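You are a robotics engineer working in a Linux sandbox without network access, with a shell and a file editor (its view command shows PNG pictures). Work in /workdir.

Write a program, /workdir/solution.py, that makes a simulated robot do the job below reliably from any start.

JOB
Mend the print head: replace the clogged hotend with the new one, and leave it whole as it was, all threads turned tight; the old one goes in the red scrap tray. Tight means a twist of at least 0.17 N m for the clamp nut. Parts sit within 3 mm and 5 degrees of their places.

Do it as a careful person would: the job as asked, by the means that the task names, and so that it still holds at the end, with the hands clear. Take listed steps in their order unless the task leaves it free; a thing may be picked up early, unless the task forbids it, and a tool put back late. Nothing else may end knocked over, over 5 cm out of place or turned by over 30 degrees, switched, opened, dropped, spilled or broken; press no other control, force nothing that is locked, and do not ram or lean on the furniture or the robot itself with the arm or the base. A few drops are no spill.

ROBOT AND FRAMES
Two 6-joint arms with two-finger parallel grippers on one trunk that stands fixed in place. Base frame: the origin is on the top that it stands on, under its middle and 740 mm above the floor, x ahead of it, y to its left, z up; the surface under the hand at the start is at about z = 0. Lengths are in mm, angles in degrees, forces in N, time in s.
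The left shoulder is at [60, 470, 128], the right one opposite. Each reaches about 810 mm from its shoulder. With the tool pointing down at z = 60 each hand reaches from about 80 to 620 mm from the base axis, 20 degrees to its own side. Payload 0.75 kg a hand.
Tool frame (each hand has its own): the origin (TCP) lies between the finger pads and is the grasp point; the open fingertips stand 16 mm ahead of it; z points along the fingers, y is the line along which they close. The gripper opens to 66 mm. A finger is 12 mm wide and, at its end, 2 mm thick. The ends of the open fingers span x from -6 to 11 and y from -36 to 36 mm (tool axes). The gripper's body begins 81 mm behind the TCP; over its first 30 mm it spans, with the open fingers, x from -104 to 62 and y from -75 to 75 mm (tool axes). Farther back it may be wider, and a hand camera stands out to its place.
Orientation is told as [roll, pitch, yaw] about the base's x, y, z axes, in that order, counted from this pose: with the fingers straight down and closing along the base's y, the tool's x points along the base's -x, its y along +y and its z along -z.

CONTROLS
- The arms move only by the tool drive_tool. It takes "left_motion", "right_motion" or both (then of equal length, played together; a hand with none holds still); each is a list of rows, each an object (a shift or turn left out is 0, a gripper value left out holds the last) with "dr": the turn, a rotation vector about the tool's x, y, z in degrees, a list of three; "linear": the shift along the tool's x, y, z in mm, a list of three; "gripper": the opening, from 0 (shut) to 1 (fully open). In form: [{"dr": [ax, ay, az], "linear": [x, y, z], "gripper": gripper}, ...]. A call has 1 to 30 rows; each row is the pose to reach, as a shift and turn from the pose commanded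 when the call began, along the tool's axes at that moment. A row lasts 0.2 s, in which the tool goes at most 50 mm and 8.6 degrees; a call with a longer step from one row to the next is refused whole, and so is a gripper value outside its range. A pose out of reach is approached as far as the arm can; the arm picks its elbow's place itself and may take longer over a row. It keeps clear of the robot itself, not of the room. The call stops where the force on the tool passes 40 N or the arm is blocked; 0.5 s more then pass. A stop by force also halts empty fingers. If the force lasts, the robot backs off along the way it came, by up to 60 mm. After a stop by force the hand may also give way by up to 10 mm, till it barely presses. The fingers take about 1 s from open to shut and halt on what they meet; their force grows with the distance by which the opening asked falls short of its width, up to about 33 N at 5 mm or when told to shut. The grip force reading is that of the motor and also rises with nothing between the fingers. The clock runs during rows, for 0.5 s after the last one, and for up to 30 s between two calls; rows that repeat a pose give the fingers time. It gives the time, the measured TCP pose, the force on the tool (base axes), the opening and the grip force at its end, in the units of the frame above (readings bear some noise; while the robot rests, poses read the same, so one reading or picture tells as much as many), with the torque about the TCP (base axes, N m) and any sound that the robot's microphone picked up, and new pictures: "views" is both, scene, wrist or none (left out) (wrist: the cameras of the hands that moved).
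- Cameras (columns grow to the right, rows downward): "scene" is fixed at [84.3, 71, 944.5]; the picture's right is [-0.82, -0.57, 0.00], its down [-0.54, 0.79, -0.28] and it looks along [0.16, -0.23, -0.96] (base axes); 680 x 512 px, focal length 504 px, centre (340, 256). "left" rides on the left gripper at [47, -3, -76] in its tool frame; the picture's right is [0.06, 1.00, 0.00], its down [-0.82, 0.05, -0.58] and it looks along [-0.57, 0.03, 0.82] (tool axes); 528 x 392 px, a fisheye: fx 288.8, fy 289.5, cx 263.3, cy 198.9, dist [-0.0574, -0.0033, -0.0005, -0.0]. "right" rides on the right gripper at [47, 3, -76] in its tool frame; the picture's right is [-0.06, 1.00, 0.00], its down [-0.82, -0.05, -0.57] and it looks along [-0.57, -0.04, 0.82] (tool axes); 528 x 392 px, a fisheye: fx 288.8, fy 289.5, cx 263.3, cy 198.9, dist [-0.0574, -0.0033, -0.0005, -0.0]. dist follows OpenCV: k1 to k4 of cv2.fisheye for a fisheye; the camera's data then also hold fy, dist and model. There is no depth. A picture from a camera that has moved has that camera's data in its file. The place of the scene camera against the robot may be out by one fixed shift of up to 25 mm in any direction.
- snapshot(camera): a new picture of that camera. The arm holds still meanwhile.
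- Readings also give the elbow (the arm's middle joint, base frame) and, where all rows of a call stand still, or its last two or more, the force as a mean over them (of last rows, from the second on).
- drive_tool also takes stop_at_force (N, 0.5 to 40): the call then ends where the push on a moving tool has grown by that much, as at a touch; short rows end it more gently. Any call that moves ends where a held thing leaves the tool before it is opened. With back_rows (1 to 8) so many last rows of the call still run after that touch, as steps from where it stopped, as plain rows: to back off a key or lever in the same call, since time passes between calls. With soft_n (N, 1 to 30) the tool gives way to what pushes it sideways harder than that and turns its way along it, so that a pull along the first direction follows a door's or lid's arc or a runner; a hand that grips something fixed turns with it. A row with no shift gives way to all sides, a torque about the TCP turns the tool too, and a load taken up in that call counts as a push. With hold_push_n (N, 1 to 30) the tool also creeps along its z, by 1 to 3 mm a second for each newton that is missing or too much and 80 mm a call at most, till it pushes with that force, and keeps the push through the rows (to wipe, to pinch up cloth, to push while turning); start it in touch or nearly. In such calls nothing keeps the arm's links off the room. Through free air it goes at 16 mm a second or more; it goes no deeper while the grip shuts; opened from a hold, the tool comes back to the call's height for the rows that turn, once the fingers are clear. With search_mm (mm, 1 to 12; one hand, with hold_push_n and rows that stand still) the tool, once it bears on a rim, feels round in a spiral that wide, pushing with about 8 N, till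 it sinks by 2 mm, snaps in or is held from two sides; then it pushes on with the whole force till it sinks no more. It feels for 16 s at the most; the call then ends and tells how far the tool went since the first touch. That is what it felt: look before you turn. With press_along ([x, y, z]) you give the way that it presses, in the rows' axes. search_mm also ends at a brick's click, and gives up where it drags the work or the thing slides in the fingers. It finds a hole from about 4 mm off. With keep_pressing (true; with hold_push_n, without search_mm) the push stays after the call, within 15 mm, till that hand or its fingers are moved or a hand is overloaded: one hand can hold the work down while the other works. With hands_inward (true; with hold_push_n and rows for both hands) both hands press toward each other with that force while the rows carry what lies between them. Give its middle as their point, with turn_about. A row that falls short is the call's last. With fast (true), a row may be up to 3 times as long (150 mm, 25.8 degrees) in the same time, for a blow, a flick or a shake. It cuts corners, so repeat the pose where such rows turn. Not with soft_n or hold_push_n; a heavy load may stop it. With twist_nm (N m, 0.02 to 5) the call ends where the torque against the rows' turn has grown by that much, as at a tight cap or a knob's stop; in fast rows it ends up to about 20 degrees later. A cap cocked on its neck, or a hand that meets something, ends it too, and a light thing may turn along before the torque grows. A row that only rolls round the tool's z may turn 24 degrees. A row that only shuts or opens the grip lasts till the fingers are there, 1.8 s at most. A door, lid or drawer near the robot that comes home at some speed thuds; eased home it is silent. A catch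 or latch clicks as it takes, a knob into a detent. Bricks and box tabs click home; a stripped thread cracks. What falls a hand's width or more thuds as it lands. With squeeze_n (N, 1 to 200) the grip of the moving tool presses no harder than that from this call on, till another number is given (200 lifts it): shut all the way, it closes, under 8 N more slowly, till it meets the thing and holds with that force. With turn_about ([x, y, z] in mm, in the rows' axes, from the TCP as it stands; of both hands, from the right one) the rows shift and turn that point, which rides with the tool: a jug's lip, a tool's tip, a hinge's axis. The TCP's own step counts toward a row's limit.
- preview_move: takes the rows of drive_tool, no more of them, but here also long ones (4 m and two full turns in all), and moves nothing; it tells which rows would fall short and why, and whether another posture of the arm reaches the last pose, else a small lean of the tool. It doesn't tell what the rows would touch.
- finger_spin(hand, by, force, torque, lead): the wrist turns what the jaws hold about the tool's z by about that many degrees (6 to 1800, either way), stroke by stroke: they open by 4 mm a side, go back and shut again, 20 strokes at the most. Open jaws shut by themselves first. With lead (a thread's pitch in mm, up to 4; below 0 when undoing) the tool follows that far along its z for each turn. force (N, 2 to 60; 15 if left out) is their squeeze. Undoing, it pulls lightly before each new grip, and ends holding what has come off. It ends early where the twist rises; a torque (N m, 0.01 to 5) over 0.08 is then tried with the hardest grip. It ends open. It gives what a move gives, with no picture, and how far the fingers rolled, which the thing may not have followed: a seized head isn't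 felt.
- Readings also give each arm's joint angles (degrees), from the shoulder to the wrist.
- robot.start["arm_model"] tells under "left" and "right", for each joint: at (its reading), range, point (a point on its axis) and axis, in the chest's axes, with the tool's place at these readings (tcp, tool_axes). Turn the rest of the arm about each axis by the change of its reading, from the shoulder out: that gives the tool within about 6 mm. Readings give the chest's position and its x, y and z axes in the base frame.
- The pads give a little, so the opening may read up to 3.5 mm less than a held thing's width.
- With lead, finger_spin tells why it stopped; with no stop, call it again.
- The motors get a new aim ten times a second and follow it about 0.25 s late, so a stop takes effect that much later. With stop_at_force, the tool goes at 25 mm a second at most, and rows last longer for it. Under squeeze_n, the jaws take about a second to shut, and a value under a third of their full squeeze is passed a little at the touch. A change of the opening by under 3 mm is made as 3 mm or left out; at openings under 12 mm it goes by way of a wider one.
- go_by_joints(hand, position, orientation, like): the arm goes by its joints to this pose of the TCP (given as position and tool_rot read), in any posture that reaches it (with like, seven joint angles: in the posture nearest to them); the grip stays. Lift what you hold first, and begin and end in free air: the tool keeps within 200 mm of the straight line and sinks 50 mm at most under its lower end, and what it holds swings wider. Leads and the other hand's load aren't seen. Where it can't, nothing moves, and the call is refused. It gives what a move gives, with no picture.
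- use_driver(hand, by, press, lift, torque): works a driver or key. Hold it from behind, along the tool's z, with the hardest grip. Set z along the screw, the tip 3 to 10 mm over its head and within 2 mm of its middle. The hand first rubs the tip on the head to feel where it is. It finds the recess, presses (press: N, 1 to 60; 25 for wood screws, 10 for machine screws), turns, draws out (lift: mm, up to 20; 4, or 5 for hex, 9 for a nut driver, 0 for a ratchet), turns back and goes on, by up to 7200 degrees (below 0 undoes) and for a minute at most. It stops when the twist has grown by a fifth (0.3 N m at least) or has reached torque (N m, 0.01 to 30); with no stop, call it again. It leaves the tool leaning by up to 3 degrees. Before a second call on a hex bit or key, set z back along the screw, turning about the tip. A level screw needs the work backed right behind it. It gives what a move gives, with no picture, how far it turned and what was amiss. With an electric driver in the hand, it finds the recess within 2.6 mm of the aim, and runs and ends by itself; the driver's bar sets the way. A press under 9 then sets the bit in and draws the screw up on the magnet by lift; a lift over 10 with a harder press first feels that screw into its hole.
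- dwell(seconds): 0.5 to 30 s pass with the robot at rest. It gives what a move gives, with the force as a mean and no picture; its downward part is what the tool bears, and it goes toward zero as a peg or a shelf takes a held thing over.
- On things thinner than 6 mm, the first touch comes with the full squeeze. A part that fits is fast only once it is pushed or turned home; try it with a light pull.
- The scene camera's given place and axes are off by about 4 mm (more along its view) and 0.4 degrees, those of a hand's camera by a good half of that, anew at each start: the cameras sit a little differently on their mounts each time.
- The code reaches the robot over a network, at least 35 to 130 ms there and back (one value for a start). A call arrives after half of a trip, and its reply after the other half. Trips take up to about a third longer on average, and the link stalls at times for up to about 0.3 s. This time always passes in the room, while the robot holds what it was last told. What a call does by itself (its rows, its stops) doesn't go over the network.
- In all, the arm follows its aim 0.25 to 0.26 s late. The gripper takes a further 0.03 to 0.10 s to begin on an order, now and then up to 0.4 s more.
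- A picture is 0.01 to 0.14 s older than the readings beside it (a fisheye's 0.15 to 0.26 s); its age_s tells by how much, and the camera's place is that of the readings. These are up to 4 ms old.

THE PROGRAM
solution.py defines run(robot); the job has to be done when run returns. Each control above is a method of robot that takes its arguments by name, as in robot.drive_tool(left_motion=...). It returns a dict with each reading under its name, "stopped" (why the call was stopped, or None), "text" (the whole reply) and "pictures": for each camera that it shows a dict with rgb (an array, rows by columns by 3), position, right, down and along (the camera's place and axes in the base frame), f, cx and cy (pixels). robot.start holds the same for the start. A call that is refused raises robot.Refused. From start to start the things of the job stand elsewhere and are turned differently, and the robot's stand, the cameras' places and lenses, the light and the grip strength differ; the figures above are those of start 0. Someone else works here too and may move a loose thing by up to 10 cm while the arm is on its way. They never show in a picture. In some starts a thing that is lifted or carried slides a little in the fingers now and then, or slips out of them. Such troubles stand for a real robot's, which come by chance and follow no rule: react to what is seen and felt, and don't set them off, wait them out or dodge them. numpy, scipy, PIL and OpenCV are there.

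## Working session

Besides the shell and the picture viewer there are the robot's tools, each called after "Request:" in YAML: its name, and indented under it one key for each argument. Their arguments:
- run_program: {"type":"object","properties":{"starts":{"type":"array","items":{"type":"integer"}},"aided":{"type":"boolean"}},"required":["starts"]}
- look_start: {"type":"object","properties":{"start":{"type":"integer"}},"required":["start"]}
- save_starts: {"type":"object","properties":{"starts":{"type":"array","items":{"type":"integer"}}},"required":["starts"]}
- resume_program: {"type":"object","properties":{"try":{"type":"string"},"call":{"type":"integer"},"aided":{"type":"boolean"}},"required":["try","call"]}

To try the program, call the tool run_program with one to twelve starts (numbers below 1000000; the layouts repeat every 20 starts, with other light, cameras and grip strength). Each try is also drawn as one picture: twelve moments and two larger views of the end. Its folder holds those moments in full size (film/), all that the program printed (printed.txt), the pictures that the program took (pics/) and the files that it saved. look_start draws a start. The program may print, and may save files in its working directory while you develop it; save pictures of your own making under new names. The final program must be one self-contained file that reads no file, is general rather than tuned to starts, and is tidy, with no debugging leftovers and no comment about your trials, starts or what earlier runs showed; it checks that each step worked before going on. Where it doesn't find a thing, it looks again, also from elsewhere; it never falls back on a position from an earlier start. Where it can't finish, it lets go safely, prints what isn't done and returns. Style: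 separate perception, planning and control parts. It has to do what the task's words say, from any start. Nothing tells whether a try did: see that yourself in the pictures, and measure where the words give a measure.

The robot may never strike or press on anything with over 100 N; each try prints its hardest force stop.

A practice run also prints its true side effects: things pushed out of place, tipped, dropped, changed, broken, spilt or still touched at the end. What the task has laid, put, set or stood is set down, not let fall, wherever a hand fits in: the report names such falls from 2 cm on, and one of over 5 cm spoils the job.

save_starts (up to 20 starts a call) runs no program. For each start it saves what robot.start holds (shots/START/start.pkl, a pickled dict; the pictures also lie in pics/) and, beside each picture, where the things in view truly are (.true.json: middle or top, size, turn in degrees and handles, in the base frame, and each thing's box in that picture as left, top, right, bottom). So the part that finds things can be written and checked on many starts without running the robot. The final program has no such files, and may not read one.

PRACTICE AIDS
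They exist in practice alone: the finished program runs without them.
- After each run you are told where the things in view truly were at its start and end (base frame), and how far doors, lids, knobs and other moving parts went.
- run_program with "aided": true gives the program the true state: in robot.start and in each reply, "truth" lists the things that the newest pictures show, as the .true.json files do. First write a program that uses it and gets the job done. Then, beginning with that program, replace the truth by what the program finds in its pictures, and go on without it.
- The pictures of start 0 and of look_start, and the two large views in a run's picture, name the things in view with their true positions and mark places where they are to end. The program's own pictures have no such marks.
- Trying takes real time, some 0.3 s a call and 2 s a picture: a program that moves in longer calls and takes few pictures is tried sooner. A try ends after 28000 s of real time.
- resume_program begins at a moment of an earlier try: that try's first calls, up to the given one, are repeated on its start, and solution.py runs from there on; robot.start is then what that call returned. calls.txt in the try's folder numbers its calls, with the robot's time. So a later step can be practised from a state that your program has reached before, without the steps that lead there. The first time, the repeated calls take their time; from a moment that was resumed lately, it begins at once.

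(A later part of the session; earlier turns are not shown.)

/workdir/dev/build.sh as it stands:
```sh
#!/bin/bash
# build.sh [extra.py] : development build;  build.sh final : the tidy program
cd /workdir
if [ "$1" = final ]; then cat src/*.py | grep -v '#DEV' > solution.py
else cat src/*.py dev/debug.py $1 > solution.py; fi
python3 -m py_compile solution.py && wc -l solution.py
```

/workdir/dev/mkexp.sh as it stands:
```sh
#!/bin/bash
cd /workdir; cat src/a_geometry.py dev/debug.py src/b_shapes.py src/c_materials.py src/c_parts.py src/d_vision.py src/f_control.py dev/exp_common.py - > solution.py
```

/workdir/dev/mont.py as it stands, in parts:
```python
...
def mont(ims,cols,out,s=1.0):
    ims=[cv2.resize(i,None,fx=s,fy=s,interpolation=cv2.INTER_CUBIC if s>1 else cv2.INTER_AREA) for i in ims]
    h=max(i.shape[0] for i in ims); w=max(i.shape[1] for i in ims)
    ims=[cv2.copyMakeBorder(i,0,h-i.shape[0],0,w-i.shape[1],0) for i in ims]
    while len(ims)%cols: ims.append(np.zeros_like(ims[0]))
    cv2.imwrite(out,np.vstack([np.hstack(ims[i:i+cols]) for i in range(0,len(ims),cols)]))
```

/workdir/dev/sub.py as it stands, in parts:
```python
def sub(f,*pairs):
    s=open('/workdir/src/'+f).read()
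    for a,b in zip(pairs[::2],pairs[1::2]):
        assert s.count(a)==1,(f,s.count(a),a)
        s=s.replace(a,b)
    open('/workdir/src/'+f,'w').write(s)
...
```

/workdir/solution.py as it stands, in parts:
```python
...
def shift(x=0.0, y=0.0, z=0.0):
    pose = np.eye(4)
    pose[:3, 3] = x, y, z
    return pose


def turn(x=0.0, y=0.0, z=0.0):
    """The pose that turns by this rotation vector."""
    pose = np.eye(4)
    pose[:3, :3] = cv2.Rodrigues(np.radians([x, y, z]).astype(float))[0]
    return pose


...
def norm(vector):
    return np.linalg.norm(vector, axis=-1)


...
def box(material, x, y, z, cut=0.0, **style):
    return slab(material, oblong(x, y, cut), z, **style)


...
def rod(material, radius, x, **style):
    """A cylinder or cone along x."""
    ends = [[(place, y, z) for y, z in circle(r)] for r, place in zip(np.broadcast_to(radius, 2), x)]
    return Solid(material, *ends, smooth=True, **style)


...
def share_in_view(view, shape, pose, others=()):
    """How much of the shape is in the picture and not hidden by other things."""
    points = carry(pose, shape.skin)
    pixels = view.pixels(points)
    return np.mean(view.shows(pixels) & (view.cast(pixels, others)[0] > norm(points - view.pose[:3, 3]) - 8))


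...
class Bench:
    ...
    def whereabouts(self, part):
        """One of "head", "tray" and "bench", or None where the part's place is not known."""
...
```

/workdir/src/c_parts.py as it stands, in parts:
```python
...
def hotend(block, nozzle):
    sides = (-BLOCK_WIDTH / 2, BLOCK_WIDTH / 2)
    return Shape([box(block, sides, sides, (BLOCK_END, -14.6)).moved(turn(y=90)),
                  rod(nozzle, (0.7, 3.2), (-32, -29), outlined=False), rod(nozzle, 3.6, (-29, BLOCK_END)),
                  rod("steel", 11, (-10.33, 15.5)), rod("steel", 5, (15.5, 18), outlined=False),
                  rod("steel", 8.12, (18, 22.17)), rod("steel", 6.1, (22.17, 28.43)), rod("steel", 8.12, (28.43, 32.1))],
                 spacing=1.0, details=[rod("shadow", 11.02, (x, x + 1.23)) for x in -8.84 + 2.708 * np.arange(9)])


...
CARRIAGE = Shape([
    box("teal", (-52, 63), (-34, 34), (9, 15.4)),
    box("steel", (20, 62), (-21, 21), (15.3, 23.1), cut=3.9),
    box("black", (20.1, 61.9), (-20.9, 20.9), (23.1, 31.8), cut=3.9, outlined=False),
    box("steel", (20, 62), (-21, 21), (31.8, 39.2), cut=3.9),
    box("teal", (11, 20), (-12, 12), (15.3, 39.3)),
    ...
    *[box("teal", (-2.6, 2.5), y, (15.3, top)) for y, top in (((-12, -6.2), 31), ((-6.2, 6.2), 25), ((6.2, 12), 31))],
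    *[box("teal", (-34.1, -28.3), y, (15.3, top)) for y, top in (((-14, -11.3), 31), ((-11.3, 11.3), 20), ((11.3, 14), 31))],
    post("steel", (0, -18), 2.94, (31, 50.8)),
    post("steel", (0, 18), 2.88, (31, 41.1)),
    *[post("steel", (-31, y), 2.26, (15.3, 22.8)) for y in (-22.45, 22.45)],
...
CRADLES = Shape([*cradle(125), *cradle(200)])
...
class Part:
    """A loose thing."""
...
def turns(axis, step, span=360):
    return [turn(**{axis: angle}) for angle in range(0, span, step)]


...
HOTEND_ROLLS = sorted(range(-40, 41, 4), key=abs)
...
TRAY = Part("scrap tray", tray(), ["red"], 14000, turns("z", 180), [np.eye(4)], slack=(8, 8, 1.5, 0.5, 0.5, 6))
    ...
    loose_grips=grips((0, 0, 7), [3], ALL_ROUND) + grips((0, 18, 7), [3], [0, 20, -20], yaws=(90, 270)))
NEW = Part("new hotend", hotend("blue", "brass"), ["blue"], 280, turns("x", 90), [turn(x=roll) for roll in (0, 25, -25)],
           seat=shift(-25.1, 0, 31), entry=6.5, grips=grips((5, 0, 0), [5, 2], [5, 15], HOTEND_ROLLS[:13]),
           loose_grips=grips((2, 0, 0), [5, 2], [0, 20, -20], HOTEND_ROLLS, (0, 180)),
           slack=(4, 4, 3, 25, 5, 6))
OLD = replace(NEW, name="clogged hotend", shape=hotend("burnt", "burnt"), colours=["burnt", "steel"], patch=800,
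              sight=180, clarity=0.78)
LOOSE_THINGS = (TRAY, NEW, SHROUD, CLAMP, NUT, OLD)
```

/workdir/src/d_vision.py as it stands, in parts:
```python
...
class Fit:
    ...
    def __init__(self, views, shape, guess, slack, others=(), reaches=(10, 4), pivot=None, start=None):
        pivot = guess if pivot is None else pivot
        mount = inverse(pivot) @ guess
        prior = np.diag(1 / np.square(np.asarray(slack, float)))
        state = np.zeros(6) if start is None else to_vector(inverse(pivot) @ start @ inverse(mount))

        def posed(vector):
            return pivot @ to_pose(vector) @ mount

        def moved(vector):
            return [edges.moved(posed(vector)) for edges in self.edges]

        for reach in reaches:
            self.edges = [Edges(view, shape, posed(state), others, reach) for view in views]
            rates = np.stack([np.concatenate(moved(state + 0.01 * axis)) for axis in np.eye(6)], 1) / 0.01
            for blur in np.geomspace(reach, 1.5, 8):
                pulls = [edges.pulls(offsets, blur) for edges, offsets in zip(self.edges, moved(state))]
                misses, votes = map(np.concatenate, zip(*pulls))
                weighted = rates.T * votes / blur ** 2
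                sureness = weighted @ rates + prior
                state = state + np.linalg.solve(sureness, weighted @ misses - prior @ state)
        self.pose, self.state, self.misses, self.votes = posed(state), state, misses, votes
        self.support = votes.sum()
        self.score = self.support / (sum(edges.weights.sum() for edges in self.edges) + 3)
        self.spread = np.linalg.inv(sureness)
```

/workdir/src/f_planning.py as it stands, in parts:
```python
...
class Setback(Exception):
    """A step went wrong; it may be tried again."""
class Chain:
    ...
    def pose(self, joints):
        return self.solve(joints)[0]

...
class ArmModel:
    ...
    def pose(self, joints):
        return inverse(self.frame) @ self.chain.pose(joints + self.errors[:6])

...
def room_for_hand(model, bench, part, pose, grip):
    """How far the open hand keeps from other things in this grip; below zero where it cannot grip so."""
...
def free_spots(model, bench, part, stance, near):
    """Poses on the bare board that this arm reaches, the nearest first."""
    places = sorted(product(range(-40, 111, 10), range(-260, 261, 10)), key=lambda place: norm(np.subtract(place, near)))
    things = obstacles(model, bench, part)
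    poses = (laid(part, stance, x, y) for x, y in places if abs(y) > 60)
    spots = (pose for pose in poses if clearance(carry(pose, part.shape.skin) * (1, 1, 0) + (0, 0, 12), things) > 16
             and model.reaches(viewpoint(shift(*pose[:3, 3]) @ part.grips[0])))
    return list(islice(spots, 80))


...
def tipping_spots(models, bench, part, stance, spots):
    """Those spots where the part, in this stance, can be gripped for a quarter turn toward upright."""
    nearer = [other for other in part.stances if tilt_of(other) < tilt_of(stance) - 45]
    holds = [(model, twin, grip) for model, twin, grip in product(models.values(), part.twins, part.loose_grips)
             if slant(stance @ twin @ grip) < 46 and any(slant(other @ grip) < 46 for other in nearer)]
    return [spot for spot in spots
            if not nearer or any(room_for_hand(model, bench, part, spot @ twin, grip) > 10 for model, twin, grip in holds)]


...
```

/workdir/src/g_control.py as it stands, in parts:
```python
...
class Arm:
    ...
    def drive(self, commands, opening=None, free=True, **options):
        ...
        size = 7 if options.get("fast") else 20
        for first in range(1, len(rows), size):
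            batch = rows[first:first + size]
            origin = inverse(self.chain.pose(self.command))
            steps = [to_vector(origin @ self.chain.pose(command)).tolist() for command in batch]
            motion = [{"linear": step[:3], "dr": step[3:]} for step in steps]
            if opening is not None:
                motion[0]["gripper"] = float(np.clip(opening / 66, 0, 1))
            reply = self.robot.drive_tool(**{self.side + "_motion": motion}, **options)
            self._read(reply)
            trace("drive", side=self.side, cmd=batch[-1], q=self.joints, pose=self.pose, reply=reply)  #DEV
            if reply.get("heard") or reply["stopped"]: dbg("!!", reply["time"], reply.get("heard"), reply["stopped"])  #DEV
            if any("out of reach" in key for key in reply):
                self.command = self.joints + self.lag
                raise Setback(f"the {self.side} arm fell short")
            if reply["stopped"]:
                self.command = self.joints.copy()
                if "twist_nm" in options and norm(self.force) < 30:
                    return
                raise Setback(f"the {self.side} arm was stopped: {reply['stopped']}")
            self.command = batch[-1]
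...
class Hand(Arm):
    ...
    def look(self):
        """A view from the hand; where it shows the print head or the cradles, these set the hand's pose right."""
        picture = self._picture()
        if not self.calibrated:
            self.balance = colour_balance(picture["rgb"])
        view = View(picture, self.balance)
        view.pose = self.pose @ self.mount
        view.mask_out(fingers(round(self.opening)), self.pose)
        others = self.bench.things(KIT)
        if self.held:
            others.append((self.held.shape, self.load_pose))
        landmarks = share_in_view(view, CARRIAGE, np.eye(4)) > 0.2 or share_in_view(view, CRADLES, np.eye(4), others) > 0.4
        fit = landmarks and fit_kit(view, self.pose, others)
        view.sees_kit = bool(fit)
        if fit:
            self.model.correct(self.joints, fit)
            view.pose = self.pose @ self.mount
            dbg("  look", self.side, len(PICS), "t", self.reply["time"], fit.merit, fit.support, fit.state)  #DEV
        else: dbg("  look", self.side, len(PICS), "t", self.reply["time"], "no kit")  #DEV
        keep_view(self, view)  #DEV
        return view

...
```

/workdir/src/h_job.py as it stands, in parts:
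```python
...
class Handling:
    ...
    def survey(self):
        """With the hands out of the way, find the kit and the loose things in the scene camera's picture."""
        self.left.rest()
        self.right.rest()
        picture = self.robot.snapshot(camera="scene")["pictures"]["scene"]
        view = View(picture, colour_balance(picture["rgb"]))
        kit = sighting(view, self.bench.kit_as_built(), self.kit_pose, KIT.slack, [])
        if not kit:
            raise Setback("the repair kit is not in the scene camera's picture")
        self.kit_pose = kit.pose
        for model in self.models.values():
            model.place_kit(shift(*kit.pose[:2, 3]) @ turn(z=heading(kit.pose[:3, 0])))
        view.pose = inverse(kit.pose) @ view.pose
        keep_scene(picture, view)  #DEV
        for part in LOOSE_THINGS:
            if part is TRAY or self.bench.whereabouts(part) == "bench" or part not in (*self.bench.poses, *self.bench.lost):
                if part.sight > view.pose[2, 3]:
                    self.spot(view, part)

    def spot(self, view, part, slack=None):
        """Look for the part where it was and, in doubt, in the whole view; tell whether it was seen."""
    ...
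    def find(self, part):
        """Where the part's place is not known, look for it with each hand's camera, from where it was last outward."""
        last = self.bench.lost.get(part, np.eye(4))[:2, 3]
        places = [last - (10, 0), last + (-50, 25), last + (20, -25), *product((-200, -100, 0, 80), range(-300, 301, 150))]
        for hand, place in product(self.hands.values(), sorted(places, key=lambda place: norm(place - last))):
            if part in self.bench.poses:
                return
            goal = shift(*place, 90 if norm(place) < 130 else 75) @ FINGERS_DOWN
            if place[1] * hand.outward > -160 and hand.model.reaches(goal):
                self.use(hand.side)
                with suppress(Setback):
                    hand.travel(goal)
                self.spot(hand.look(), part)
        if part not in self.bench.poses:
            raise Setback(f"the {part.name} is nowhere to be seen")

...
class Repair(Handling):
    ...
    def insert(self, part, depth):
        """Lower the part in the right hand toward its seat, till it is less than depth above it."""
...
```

```bash
cd /workdir && cat > /tmp/e.py <<'EOF'
exec(open('/workdir/dev/sub.py').read())
sub('c_parts.py','''                  rod("steel", 11, (-10.33, 15.5)), rod("steel", 5, (15.5, 18), outlined=False),
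                  rod("steel", 8.12, (18, 22.17)), rod("steel", 6.1, (22.17, 28.43)), rod("steel", 8.12, (28.43, 32.1))],
''','''                  rod("steel", 11, (-10.33, 15.5)), rod("steel", 5, (15.5, 18), outlined=False),
                  rod("steel", 6.1, (22.17, 28.43)), *[rod("steel", 8.12, x) for x in ((18, 22.17), (28.43, 32.1))]],
''','''    *[box("teal", (-34.1, -28.3), y, (15.3, top)) for y, top in (((-14, -11.3), 31), ((-11.3, 11.3), 20), ((11.3, 14), 31))],
''','''    *[box("teal", (-34.1, -28.3), y, (15.3, top))
      for y, top in (((-14, -11.3), 31), ((-11.3, 11.3), 20), ((11.3, 14), 31))],
''','''NEW = Part("new hotend", hotend("blue", "brass"), ["blue"], 280, turns("x", 90), [turn(x=roll) for roll in (0, 25, -25)],
           seat=shift(-25.1, 0, 31), entry=6.5, grips=grips((5, 0, 0), [5, 2], [5, 15], HOTEND_ROLLS[:13]),
           loose_grips=grips((2, 0, 0), [5, 2], [0, 20, -20], HOTEND_ROLLS, (0, 180)),
           slack=(4, 4, 3, 25, 5, 6))
''','''NEW = Part("new hotend", hotend("blue", "brass"), ["blue"], 280,
           turns("x", 90), [turn(x=roll) for roll in (0, 25, -25)],
           seat=shift(-25.1, 0, 31), entry=6.5, slack=(4, 4, 3, 25, 5, 6),
           grips=grips((5, 0, 0), [5, 2], [5, 15], HOTEND_ROLLS[:13]),
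           loose_grips=grips((2, 0, 0), [5, 2], [0, 20, -20], HOTEND_ROLLS, (0, 180)))
''')
sub('f_planning.py','''    places = sorted(product(range(-40, 111, 10), range(-260, 261, 10)), key=lambda place: norm(np.subtract(place, near)))
''','''    places = sorted(product(range(-40, 111, 10), range(-260, 261, 10)), key=lambda xy: norm(np.subtract(xy, near)))
''','''    return [spot for spot in spots
            if not nearer or any(room_for_hand(model, bench, part, spot @ twin, grip) > 10 for model, twin, grip in holds)]
''','''    return [spot for spot in spots if not nearer
            or any(room_for_hand(model, bench, part, spot @ twin, grip) > 10 for model, twin, grip in holds)]
''')
sub('g_control.py','''        landmarks = share_in_view(view, CARRIAGE, np.eye(4)) > 0.2 or share_in_view(view, CRADLES, np.eye(4), others) > 0.4
''','''        landmarks = (share_in_view(view, CARRIAGE, np.eye(4)) > 0.2
                     or share_in_view(view, CRADLES, np.eye(4), others) > 0.4)
''','''            reply = self.robot.drive_tool(**{self.side + "_motion": motion}, **options)
''','''            try:
                reply = self.robot.drive_tool(**{self.side + "_motion": motion}, **options)
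            except self.robot.Refused as refusal:
                raise Setback(f"a move of the {self.side} arm was refused: {refusal}") from refusal
''')
sub('h_job.py','''            if part is TRAY or self.bench.whereabouts(part) == "bench" or part not in (*self.bench.poses, *self.bench.lost):
                if part.sight > view.pose[2, 3]:
                    self.spot(view, part)
''','''            never_seen = part not in (*self.bench.poses, *self.bench.lost)
            if part.sight > view.pose[2, 3] and (part is TRAY or never_seen or self.bench.whereabouts(part) == "bench"):
                self.spot(view, part)
''','''        places = [last - (10, 0), last + (-50, 25), last + (20, -25), *product((-200, -100, 0, 80), range(-300, 301, 150))]
''','''        places = [*last + [(-10, 0), (-50, 25), (20, -25)], *product((-200, -100, 0, 80), range(-300, 301, 150))]
''')
sub('d_vision.py','''        self.pose, self.state, self.misses, self.votes = posed(state), state, misses, votes
        self.support = votes.sum()
''','''        self.pose, self.state, self.support = posed(state), state, votes.sum()
        self.misses, self.votes = misses, votes  #DEV
''')
EOF
python3 /tmp/e.py && python3 dev/t_322.py && dev/build.sh final && awk 'length>120' solution.py | wc -l; python3 -c "
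import numpy as np
from itertools import product
last=np.array([1.,2.]); p=[*last + [(-10, 0), (-50, 25), (20, -25)], *product((-200, -100), range(-300, 301, 300))]; print([np.linalg.norm(q-last).round() for q in p])
import solution"; cp solution.py old/final_037.py
```

```text
133 [ -18.94 -187.78   20.  ] None
143 [ 39.32 -86.25  20.  ] (np.float64(0.3058107036871079), np.float64(58.46892870078804), array([ 40.98, -85.85,   8.94,   1.5 ,  -2.16, -64.84]))
1940 solution.py
0
[np.float64(10.0), np.float64(56.0), np.float64(32.0), np.float64(363.0), np.float64(201.0), np.float64(359.0), np.float64(318.0), np.float64(101.0), np.float64(315.0)]
```

Request:
run_program:
  starts: [521,548,570,591,613,635,657,678,700,724,746,769]

```text
start 521: the program ran to its end; ended at 804 s after 614 calls; force stops 0; side effects: none; picture: runs/039_start521/film.png
truly, at the start (base frame, mm): new hotend middle [126.0, -4.0, 11.0], turned 25.0 degrees; hotend clamp middle [290.0, -55.0, 38.0], turned -90.0 degrees; clamp nut middle [290.0, -73.0, 52.0], turned -90.0 degrees; fan shroud middle [259.0, -55.0, 37.0], turned -90.0 degrees; clogged hotend middle [265.0, -55.0, 31.0], turned -90.0 degrees; red scrap tray top [280.0, -245.0, 13.0], turned -90.0 degrees; print head leaflet middle [582.0, -219.0, 133.0], turned -91.0 degrees; print head carriage middle [297.0, -55.0, 30.0], turned -90.0 degrees; red scrap tray middle [280.0, -245.0, 20.0], turned -90.0 degrees; repair kit board middle [320.0, -55.0, 8.0], turned -90.0 degrees; yellow towel middle [375.0, 439.0, 25.0], its own corners [[405.0, 539.0, 8.0], [305.0, 458.0, 1.0], [349.0, 318.0, 3.0], [424.0, 486.0, 15.0]], 20% lying open
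truly, at the end (base frame, mm): new hotend middle [264.0, -55.0, 31.0], turned -91.0 degrees; hotend clamp middle [289.0, -55.0, 38.0], turned -90.0 degrees; clamp nut middle [289.0, -73.0, 52.0], turned 26.0 degrees; fan shroud middle [258.0, -55.0, 37.0], turned -90.0 degrees; clogged hotend middle [281.0, -242.0, 24.0], turned -89.0 degrees; red scrap tray top [281.0, -244.0, 13.0], turned -90.0 degrees; yellow towel middle [375.0, 439.0, 25.0], its own corners [[405.0, 539.0, 8.0], [305.0, 458.0, 1.0], [349.0, 318.0, 3.0], [424.0, 486.0, 15.0]], 20% lying open; red scrap tray middle [281.0, -244.0, 20.0], turned -90.0 degrees; print head leaflet middle [582.0, -219.0, 133.0], turned -91.0 degrees
The print head is mended.

start 548: the program ran to its end; ended at 864 s after 665 calls; force stops 0; side effects: none; picture: runs/039_start548/film.png
truly, at the start (base frame, mm): new hotend middle [255.0, 169.0, 21.0], turned 157.0 degrees; hotend clamp middle [290.0, -55.0, 38.0], turned -90.0 degrees; clamp nut middle [290.0, -73.0, 52.0], turned -90.0 degrees; fan shroud middle [259.0, -55.0, 37.0], turned -90.0 degrees; clogged hotend middle [265.0, -55.0, 31.0], turned -90.0 degrees; red scrap tray top [280.0, -245.0, 13.0], turned -90.0 degrees; red scrap tray middle [280.0, -245.0, 20.0], turned -90.0 degrees; print head carriage middle [298.0, -55.0, 30.0], turned -90.0 degrees; repair kit board middle [320.0, -55.0, 8.0], turned -90.0 degrees; print head leaflet middle [580.0, -238.0, 133.0], turned -101.0 degrees
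truly, at the end (base frame, mm): new hotend middle [264.0, -57.0, 31.0], turned -90.0 degrees; hotend clamp middle [289.0, -56.0, 38.0], turned -90.0 degrees; clamp nut middle [289.0, -74.0, 52.0], turned 35.0 degrees; fan shroud middle [258.0, -56.0, 37.0], turned -90.0 degrees; clogged hotend middle [280.0, -250.0, 24.0], turned -90.0 degrees; red scrap tray top [279.0, -245.0, 13.0], turned -90.0 degrees; yellow towel middle [375.0, 439.0, 25.0], its own corners [[405.0, 539.0, 8.0], [305.0, 458.0, 1.0], [349.0, 318.0, 3.0], [424.0, 486.0, 15.0]], 20% lying open; red scrap tray middle [279.0, -245.0, 20.0], turned -90.0 degrees; print head leaflet middle [580.0, -238.0, 133.0], turned -101.0 degrees
The print head is mended.

start 570: the program ran to its end; ended at 781 s after 592 calls; force stops 0; side effects: none; picture: runs/039_start570/film.png
truly, at the start (base frame, mm): new hotend middle [258.0, 122.0, 20.0], turned 66.0 degrees; hotend clamp middle [290.0, -55.0, 38.0], turned -90.0 degrees; clamp nut middle [290.0, -73.0, 52.0], turned -90.0 degrees; fan shroud middle [259.0, -55.0, 37.0], turned -90.0 degrees; clogged hotend middle [265.0, -55.0, 31.0], turned -90.0 degrees; red scrap tray top [280.0, -245.0, 13.0], turned -90.0 degrees; red scrap tray middle [280.0, -245.0, 20.0], turned -90.0 degrees; print head carriage middle [297.0, -55.0, 30.0], turned -90.0 degrees; repair kit board middle [320.0, -55.0, 8.0], turned -90.0 degrees; print head leaflet middle [576.0, -227.0, 133.0], turned -94.0 degrees; yellow towel middle [375.0, 439.0, 25.0], its own corners [[405.0, 539.0, 8.0], [305.0, 458.0, 1.0], [349.0, 318.0, 3.0], [424.0, 486.0, 15.0]], 20% lying open
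truly, at the end (base frame, mm): new hotend middle [264.0, -54.0, 31.0], turned -91.0 degrees; hotend clamp middle [290.0, -55.0, 38.0], turned -90.0 degrees; clamp nut middle [290.0, -73.0, 52.0], turned 48.0 degrees; fan shroud middle [259.0, -55.0, 37.0], turned -90.0 degrees; clogged hotend middle [281.0, -240.0, 24.0], turned -90.0 degrees; red scrap tray top [280.0, -244.0, 13.0], turned -90.0 degrees; yellow towel middle [375.0, 439.0, 25.0], its own corners [[405.0, 539.0, 8.0], [305.0, 458.0, 1.0], [349.0, 318.0, 3.0], [424.0, 486.0, 15.0]], 20% lying open; red scrap tray middle [280.0, -244.0, 20.0], turned -90.0 degrees; print head leaflet middle [576.0, -227.0, 133.0], turned -94.0 degrees
The print head is mended.

start 591: the program ran to its end; ended at 789 s after 614 calls; force stops 0; side effects: none; picture: runs/039_start591/film.png
truly, at the start (base frame, mm): new hotend middle [192.0, 22.0, 13.0], turned 45.0 degrees; hotend clamp middle [290.0, -55.0, 38.0], turned -90.0 degrees; clamp nut middle [290.0, -73.0, 52.0], turned -90.0 degrees; fan shroud middle [259.0, -55.0, 37.0], turned -90.0 degrees; clogged hotend middle [265.0, -55.0, 31.0], turned -90.0 degrees; red scrap tray top [280.0, -245.0, 13.0], turned -90.0 degrees; print head carriage middle [297.0, -55.0, 30.0], turned -90.0 degrees; red scrap tray middle [280.0, -245.0, 20.0], turned -90.0 degrees; repair kit board middle [320.0, -55.0, 8.0], turned -90.0 degrees; print head leaflet middle [557.0, -259.0, 133.0], turned -87.0 degrees
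truly, at the end (base frame, mm): new hotend middle [266.0, -55.0, 31.0], turned -91.0 degrees; hotend clamp middle [291.0, -55.0, 38.0], turned -90.0 degrees; clamp nut middle [291.0, -74.0, 52.0], turned 40.0 degrees; fan shroud middle [260.0, -56.0, 37.0], turned -90.0 degrees; clogged hotend middle [281.0, -244.0, 24.0], turned -90.0 degrees; red scrap tray top [281.0, -245.0, 13.0], turned -90.0 degrees; yellow towel middle [375.0, 439.0, 25.0], its own corners [[405.0, 539.0, 8.0], [305.0, 458.0, 1.0], [349.0, 318.0, 3.0], [424.0, 486.0, 15.0]], 20% lying open; red scrap tray middle [281.0, -245.0, 20.0], turned -90.0 degrees; print head leaflet middle [557.0, -259.0, 133.0], turned -87.0 degrees
The print head is mended.

start 613: the program ran to its end; ended at 711 s after 536 calls; force stops 0; side effects: none; picture: runs/039_start613/film.png
truly, at the start (base frame, mm): new hotend middle [122.0, 123.0, 20.0], turned 84.0 degrees; hotend clamp middle [190.0, -55.0, 38.0], turned -90.0 degrees; clamp nut middle [190.0, -73.0, 52.0], turned -90.0 degrees; fan shroud middle [159.0, -55.0, 37.0], turned -90.0 degrees; clogged hotend middle [165.0, -55.0, 31.0], turned -90.0 degrees; red scrap tray top [180.0, -245.0, 13.0], turned -90.0 degrees; print head carriage middle [197.0, -55.0, 30.0], turned -90.0 degrees; repair kit board middle [220.0, -55.0, 8.0], turned -90.0 degrees; print head leaflet middle [474.0, -186.0, 133.0], turned -85.0 degrees; red scrap tray middle [180.0, -245.0, 20.0], turned -90.0 degrees
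truly, at the end (base frame, mm): new hotend middle [163.0, -59.0, 31.0], turned -89.0 degrees; hotend clamp middle [189.0, -59.0, 38.0], turned -90.0 degrees; clamp nut middle [189.0, -77.0, 52.0], turned 24.0 degrees; fan shroud middle [158.0, -59.0, 37.0], turned -90.0 degrees; clogged hotend middle [179.0, -251.0, 24.0], turned -90.0 degrees; red scrap tray top [179.0, -249.0, 13.0], turned -90.0 degrees; yellow towel middle [275.0, 439.0, 25.0], its own corners [[305.0, 539.0, 8.0], [205.0, 458.0, 1.0], [249.0, 318.0, 3.0], [324.0, 486.0, 15.0]], 20% lying open; red scrap tray middle [179.0, -249.0, 20.0], turned -90.0 degrees; print head leaflet middle [474.0, -186.0, 133.0], turned -85.0 degrees
The print head is mended.

start 635: the program ran to its end; ended at 895 s after 620 calls; force stops 0; side effects: none; picture: runs/039_start635/film.png
truly, at the start (base frame, mm): new hotend middle [241.0, 90.0, 22.0], turned 40.0 degrees; hotend clamp middle [240.0, -105.0, 38.0], turned -90.0 degrees; clamp nut middle [240.0, -123.0, 52.0], turned -90.0 degrees; fan shroud middle [209.0, -105.0, 37.0], turned -90.0 degrees; clogged hotend middle [215.0, -105.0, 31.0], turned -90.0 degrees; red scrap tray top [230.0, -295.0, 13.0], turned -90.0 degrees; yellow towel middle [325.0, 389.0, 25.0], its own corners [[355.0, 489.0, 8.0], [255.0, 408.0, 1.0], [299.0, 268.0, 3.0], [374.0, 436.0, 15.0]], 20% lying open; red scrap tray middle [230.0, -295.0, 20.0], turned -90.0 degrees; print head leaflet middle [537.0, -227.0, 133.0], turned -90.0 degrees; print head carriage middle [247.0, -105.0, 30.0], turned -90.0 degrees; repair kit board middle [270.0, -105.0, 8.0], turned -90.0 degrees
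truly, at the end (base frame, mm): new hotend middle [215.0, -105.0, 31.0], turned -89.0 degrees; hotend clamp middle [240.0, -105.0, 38.0], turned -90.0 degrees; clamp nut middle [240.0, -123.0, 52.0], turned 47.0 degrees; fan shroud middle [209.0, -105.0, 37.0], turned -90.0 degrees; clogged hotend middle [229.0, -292.0, 24.0], turned -91.0 degrees; red scrap tray top [229.0, -295.0, 13.0], turned -90.0 degrees; yellow towel middle [325.0, 389.0, 25.0], its own corners [[355.0, 489.0, 8.0], [255.0, 408.0, 1.0], [299.0, 268.0, 3.0], [374.0, 436.0, 15.0]], 20% lying open; red scrap tray middle [229.0, -295.0, 20.0], turned -90.0 degrees; print head leaflet middle [537.0, -227.0, 133.0], turned -90.0 degrees; print head carriage middle [247.0, -105.0, 30.0], turned -90.0 degrees; repair kit board middle [269.0, -105.0, 8.0], turned -90.0 degrees
The print head is mended.

start 657: the program ran to its end; ended at 831 s after 634 calls; force stops 0; side effects: none; picture: runs/039_start657/film.png
truly, at the start (base frame, mm): new hotend middle [263.0, 171.0, 20.0], turned 92.0 degrees; hotend clamp middle [290.0, -55.0, 38.0], turned -90.0 degrees; clamp nut middle [290.0, -73.0, 52.0], turned -90.0 degrees; fan shroud middle [259.0, -55.0, 37.0], turned -90.0 degrees; clogged hotend middle [265.0, -55.0, 31.0], turned -90.0 degrees; red scrap tray top [280.0, -245.0, 13.0], turned -90.0 degrees; red scrap tray middle [280.0, -245.0, 20.0], turned -90.0 degrees; print head carriage middle [298.0, -55.0, 30.0], turned -90.0 degrees; repair kit board middle [320.0, -55.0, 8.0], turned -90.0 degrees; print head leaflet middle [610.0, -182.0, 133.0], turned -95.0 degrees; yellow towel middle [375.0, 439.0, 25.0], its own corners [[405.0, 539.0, 8.0], [305.0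, 458.0, 1.0], [349.0, 318.0, 3.0], [424.0, 486.0, 15.0]], 20% lying open
truly, at the end (base frame, mm): new hotend middle [264.0, -54.0, 31.0], turned -91.0 degrees; hotend clamp middle [290.0, -55.0, 38.0], turned -90.0 degrees; clamp nut middle [290.0, -72.0, 52.0], turned 79.0 degrees; fan shroud middle [259.0, -54.0, 37.0], turned -90.0 degrees; clogged hotend middle [281.0, -240.0, 24.0], turned -89.0 degrees; red scrap tray top [280.0, -244.0, 13.0], turned -90.0 degrees; yellow towel middle [375.0, 439.0, 25.0], its own corners [[405.0, 539.0, 8.0], [305.0, 458.0, 1.0], [349.0, 318.0, 3.0], [424.0, 486.0, 15.0]], 20% lying open; red scrap tray middle [280.0, -244.0, 20.0], turned -90.0 degrees
The print head is mended.

start 678: the program ran to its end; ended at 875 s after 697 calls; force stops 0; side effects: none; picture: runs/039_start678/film.png
truly, at the start (base frame, mm): new hotend middle [156.0, 67.0, 11.0], turned 1.0 degrees; hotend clamp middle [290.0, -55.0, 38.0], turned -90.0 degrees; clamp nut middle [290.0, -73.0, 52.0], turned -90.0 degrees; fan shroud middle [259.0, -55.0, 37.0], turned -90.0 degrees; clogged hotend middle [265.0, -55.0, 31.0], turned -90.0 degrees; red scrap tray top [280.0, -245.0, 13.0], turned -90.0 degrees; red scrap tray middle [280.0, -245.0, 20.0], turned -90.0 degrees; print head carriage middle [297.0, -55.0, 30.0], turned -90.0 degrees; repair kit board middle [320.0, -55.0, 8.0], turned -90.0 degrees; print head leaflet middle [590.0, -204.0, 133.0], turned -97.0 degrees; yellow towel middle [375.0, 439.0, 25.0], its own corners [[405.0, 539.0, 8.0], [305.0, 458.0, 1.0], [349.0, 318.0, 3.0], [424.0, 486.0, 15.0]], 20% lying open
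truly, at the end (base frame, mm): new hotend middle [266.0, -53.0, 31.0], turned -90.0 degrees; hotend clamp middle [291.0, -53.0, 38.0], turned -89.0 degrees; clamp nut middle [291.0, -71.0, 52.0], turned 30.0 degrees; fan shroud middle [260.0, -53.0, 37.0], turned -90.0 degrees; clogged hotend middle [281.0, -247.0, 24.0], turned -90.0 degrees; red scrap tray top [281.0, -243.0, 13.0], turned -90.0 degrees; yellow towel middle [375.0, 439.0, 25.0], its own corners [[405.0, 539.0, 8.0], [305.0, 458.0, 1.0], [349.0, 318.0, 3.0], [424.0, 486.0, 15.0]], 20% lying open; red scrap tray middle [281.0, -243.0, 20.0], turned -90.0 degrees; print head leaflet middle [590.0, -204.0, 133.0], turned -97.0 degrees
Setback: the right arm was stopped: stopped in row 13 (right hand): the held thing left the tool; the commanded pose is now the measured one.
The print head is mended.

start 700: the program ran to its end; ended at 837 s after 618 calls; force stops 0; side effects: none; picture: runs/039_start700/film.png
truly, at the start (base frame, mm): new hotend middle [177.0, 72.0, 11.0], turned -19.0 degrees; hotend clamp middle [290.0, -55.0, 38.0], turned -90.0 degrees; clamp nut middle [290.0, -73.0, 52.0], turned -90.0 degrees; fan shroud middle [259.0, -55.0, 37.0], turned -90.0 degrees; clogged hotend middle [265.0, -55.0, 31.0], turned -90.0 degrees; red scrap tray top [280.0, -245.0, 13.0], turned -90.0 degrees; print head carriage middle [297.0, -55.0, 30.0], turned -90.0 degrees; repair kit board middle [320.0, -55.0, 8.0], turned -90.0 degrees; red scrap tray middle [280.0, -245.0, 20.0], turned -90.0 degrees; print head leaflet middle [564.0, -241.0, 133.0], turned -95.0 degrees; yellow towel middle [375.0, 439.0, 25.0], its own corners [[405.0, 539.0, 8.0], [305.0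, 458.0, 1.0], [349.0, 318.0, 3.0], [424.0, 486.0, 15.0]], 20% lying open
truly, at the end (base frame, mm): new hotend middle [264.0, -55.0, 31.0], turned 88.0 degrees; hotend clamp middle [290.0, -55.0, 38.0], turned -90.0 degrees; clamp nut middle [290.0, -73.0, 52.0], turned 50.0 degrees; fan shroud middle [259.0, -55.0, 37.0], turned -90.0 degrees; clogged hotend middle [281.0, -247.0, 24.0], turned -89.0 degrees; red scrap tray top [280.0, -246.0, 13.0], turned -90.0 degrees; yellow towel middle [375.0, 439.0, 25.0], its own corners [[405.0, 539.0, 8.0], [305.0, 458.0, 1.0], [349.0, 318.0, 3.0], [424.0, 486.0, 15.0]], 20% lying open; red scrap tray middle [280.0, -246.0, 20.0], turned -90.0 degrees; print head leaflet middle [564.0, -241.0, 133.0], turned -95.0 degrees
The print head is mended.

start 724: the program ran to its end; ended at 771 s after 600 calls; force stops 0; side effects: none; picture: runs/039_start724/film.png
truly, at the start (base frame, mm): new hotend middle [194.0, 54.0, 20.0], turned -68.0 degrees; hotend clamp middle [240.0, -105.0, 38.0], turned -90.0 degrees; clamp nut middle [240.0, -123.0, 52.0], turned -90.0 degrees; fan shroud middle [209.0, -105.0, 37.0], turned -90.0 degrees; clogged hotend middle [215.0, -105.0, 31.0], turned -90.0 degrees; red scrap tray top [230.0, -295.0, 13.0], turned -90.0 degrees; yellow towel middle [325.0, 389.0, 25.0], its own corners [[355.0, 489.0, 8.0], [255.0, 408.0, 1.0], [299.0, 268.0, 3.0], [374.0, 436.0, 15.0]], 20% lying open; red scrap tray middle [230.0, -295.0, 20.0], turned -90.0 degrees; print head leaflet middle [528.0, -240.0, 133.0], turned -87.0 degrees
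truly, at the end (base frame, mm): new hotend middle [215.0, -104.0, 31.0], turned -91.0 degrees; hotend clamp middle [240.0, -105.0, 38.0], turned -90.0 degrees; clamp nut middle [240.0, -122.0, 52.0], turned 25.0 degrees; fan shroud middle [209.0, -104.0, 37.0], turned -90.0 degrees; clogged hotend middle [231.0, -298.0, 24.0], turned -90.0 degrees; red scrap tray top [230.0, -294.0, 13.0], turned -90.0 degrees; yellow towel middle [325.0, 389.0, 25.0], its own corners [[355.0, 489.0, 8.0], [255.0, 408.0, 1.0], [299.0, 268.0, 3.0], [374.0, 436.0, 15.0]], 20% lying open; red scrap tray middle [230.0, -294.0, 20.0], turned -90.0 degrees; print head leaflet middle [528.0, -240.0, 133.0], turned -87.0 degrees; print head carriage middle [248.0, -104.0, 30.0], turned -90.0 degrees; repair kit board middle [270.0, -104.0, 8.0], turned -90.0 degrees
The print head is mended.

start 746: the program ran to its end; ended at 779 s after 637 calls; force stops 0; side effects: none; picture: runs/039_start746/film.png
truly, at the start (base frame, mm): new hotend middle [130.0, 21.0, 20.0], turned -100.0 degrees; hotend clamp middle [190.0, -55.0, 38.0], turned -90.0 degrees; clamp nut middle [190.0, -73.0, 52.0], turned -90.0 degrees; fan shroud middle [159.0, -55.0, 37.0], turned -90.0 degrees; clogged hotend middle [165.0, -55.0, 31.0], turned -90.0 degrees; red scrap tray top [180.0, -245.0, 13.0], turned -90.0 degrees; print head carriage middle [197.0, -55.0, 30.0], turned -90.0 degrees; repair kit board middle [220.0, -55.0, 8.0], turned -90.0 degrees; print head leaflet middle [480.0, -173.0, 133.0], turned -81.0 degrees; red scrap tray middle [180.0, -245.0, 20.0], turned -90.0 degrees
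truly, at the end (base frame, mm): new hotend middle [165.0, -56.0, 31.0], turned -90.0 degrees; hotend clamp middle [189.0, -56.0, 38.0], turned -90.0 degrees; clamp nut middle [189.0, -74.0, 52.0], turned 30.0 degrees; fan shroud middle [158.0, -56.0, 37.0], turned -90.0 degrees; clogged hotend middle [180.0, -243.0, 24.0], turned -91.0 degrees; red scrap tray top [180.0, -246.0, 13.0], turned -90.0 degrees; red scrap tray middle [180.0, -246.0, 20.0], turned -90.0 degrees; print head leaflet middle [480.0, -173.0, 133.0], turned -81.0 degrees
The print head is mended.

start 769: the program ran to its end; ended at 949 s after 723 calls; force stops 0; side effects: none; picture: runs/039_start769/film.png
truly, at the start (base frame, mm): new hotend middle [189.0, 210.0, 20.0], turned -33.0 degrees; hotend clamp middle [240.0, -5.0, 38.0], turned -90.0 degrees; clamp nut middle [240.0, -23.0, 52.0], turned -90.0 degrees; fan shroud middle [209.0, -5.0, 37.0], turned -90.0 degrees; clogged hotend middle [215.0, -5.0, 31.0], turned -90.0 degrees; red scrap tray top [230.0, -195.0, 13.0], turned -90.0 degrees; print head leaflet middle [493.0, -216.0, 133.0], turned -90.0 degrees; print head carriage middle [247.0, -5.0, 30.0], turned -90.0 degrees; red scrap tray middle [230.0, -195.0, 20.0], turned -90.0 degrees; repair kit board middle [270.0, -5.0, 8.0], turned -90.0 degrees; yellow towel middle [325.0, 489.0, 25.0], its own corners [[355.0, 589.0, 8.0], [255.0, 508.0, 1.0], [299.0, 368.0, 3.0], [374.0, 536.0, 15.0]], 20% lying open
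truly, at the end (base frame, mm): new hotend middle [215.0, -9.0, 31.0], turned -92.0 degrees; hotend clamp middle [240.0, -10.0, 38.0], turned -90.0 degrees; clamp nut middle [240.0, -28.0, 52.0], turned 34.0 degrees; fan shroud middle [209.0, -10.0, 37.0], turned -90.0 degrees; clogged hotend middle [230.0, -196.0, 24.0], turned -90.0 degrees; red scrap tray top [230.0, -199.0, 13.0], turned -90.0 degrees; yellow towel middle [325.0, 489.0, 25.0], its own corners [[355.0, 589.0, 8.0], [255.0, 508.0, 1.0], [299.0, 368.0, 3.0], [374.0, 536.0, 15.0]], 20% lying open; red scrap tray middle [230.0, -199.0, 20.0], turned -90.0 degrees; print head leaflet middle [493.0, -216.0, 133.0], turned -90.0 degrees
Setback: the right hand met something.
The print head is mended.
```

View /workdir/runs/039_start700/film.png

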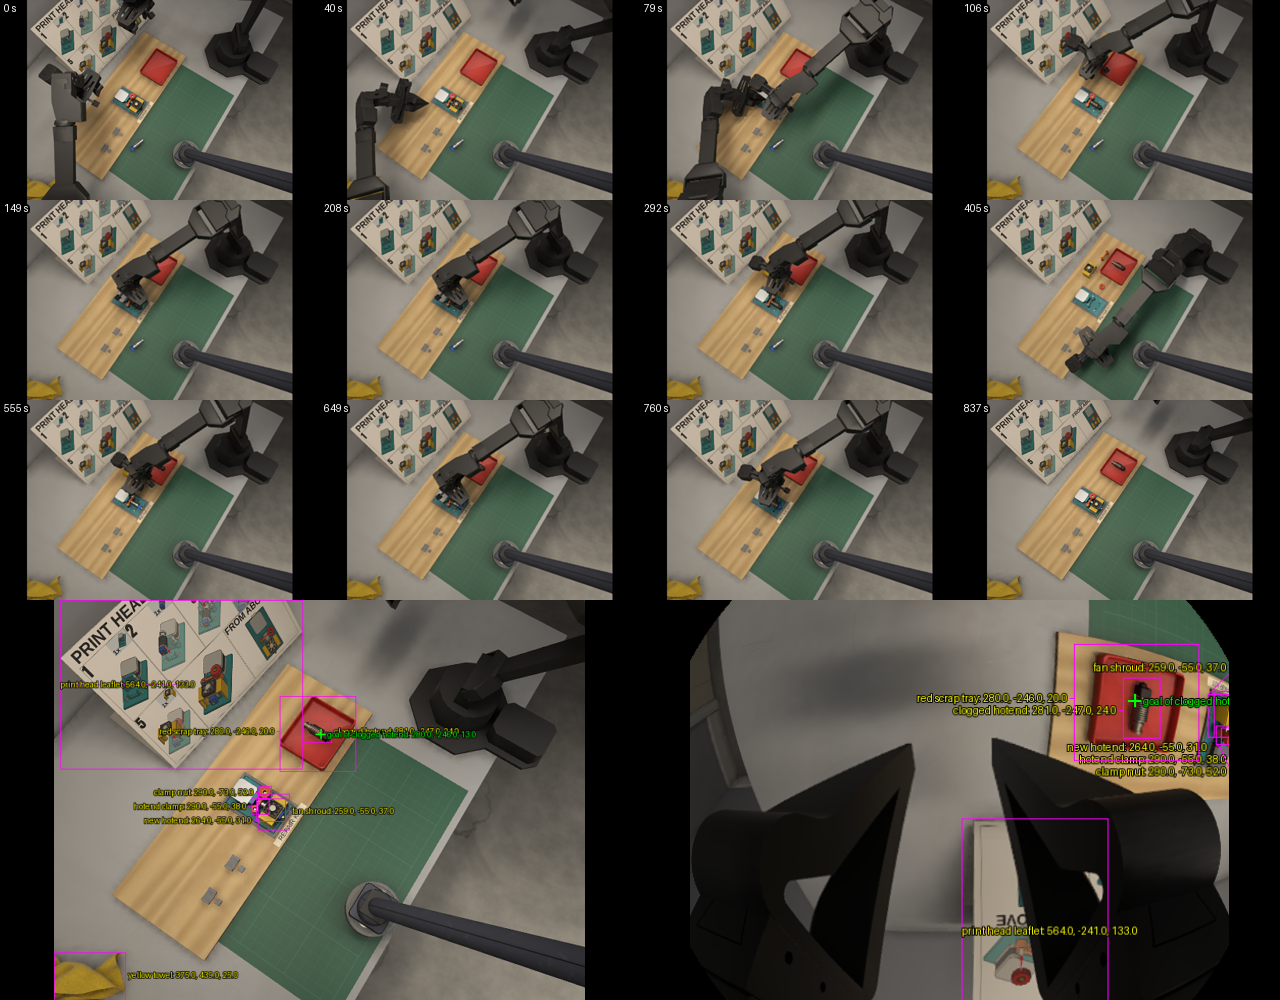

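```bash
cd /workdir && ls runs/039_start700 runs/039_start700/film; ls runs/039_start700/pics | tail -8; ls runs/039_start700/pics | wc -l; tail -5 runs/039_start700/calls.txt | cut -c1-300; grep -n "left the tool\|stopped" runs/039_start678/calls.txt | cut -c1-300; cat dev/mont.py
```

```text
runs/039_start700:
calls.txt
film
film.png
pics
printed.txt
solution.py

runs/039_start700/film:
00_0s.png
01_40s.png
02_79s.png
03_106s.png
04_149s.png
05_208s.png
06_292s.png
07_405s.png
08_555s.png
09_649s.png
10_760s.png
11_837s.png
649_right.json
649_right.png
666_right.json
666_right.png
668_right.json
668_right.png
670_scene.json
670_scene.png
176
614 831.2 s snapshot
615 832.9 s drive_tool
616 833.0 s snapshot
617 837.0 s drive_tool
618 837.2 s snapshot
import sys,cv2,numpy as np
def mont(ims,cols,out,s=1.0):
    ims=[cv2.resize(i,None,fx=s,fy=s,interpolation=cv2.INTER_CUBIC if s>1 else cv2.INTER_AREA) for i in ims]
    h=max(i.shape[0] for i in ims); w=max(i.shape[1] for i in ims)
    ims=[cv2.copyMakeBorder(i,0,h-i.shape[0],0,w-i.shape[1],0) for i in ims]
    while len(ims)%cols: ims.append(np.zeros_like(ims[0]))
    cv2.imwrite(out,np.vstack([np.hstack(ims[i:i+cols]) for i in range(0,len(ims),cols)]))
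```

```bash
cd /workdir && python3 - <<'EOF'
import glob,cv2,sys,numpy as np
sys.path.insert(0,'dev')
from mont import mont
A=[];B=[]
for d in sorted(glob.glob('runs/039_*')):
    r=sorted(glob.glob(d+'/pics/*_right.png'))[-1]; s=sorted(glob.glob(d+'/pics/*_scene.png'))[-1]
    im=cv2.imread(r)[::-1,::-1].copy(); im=(255*(im/255.)**.7).astype(np.uint8)[40:360,70:460].copy(); cv2.putText(im,d[-3:],(5,20),0,.7,(0,255,255),2); A.append(im)
    im=cv2.imread(s)[60:440,110:500].copy(); cv2.putText(im,d[-3:],(5,20),0,.7,(0,255,255),2); B.append(im)
mont(A,4,'view/end_close.png'); mont(B,4,'view/end_scene.png')
EOF
```

```text
(no output)
```

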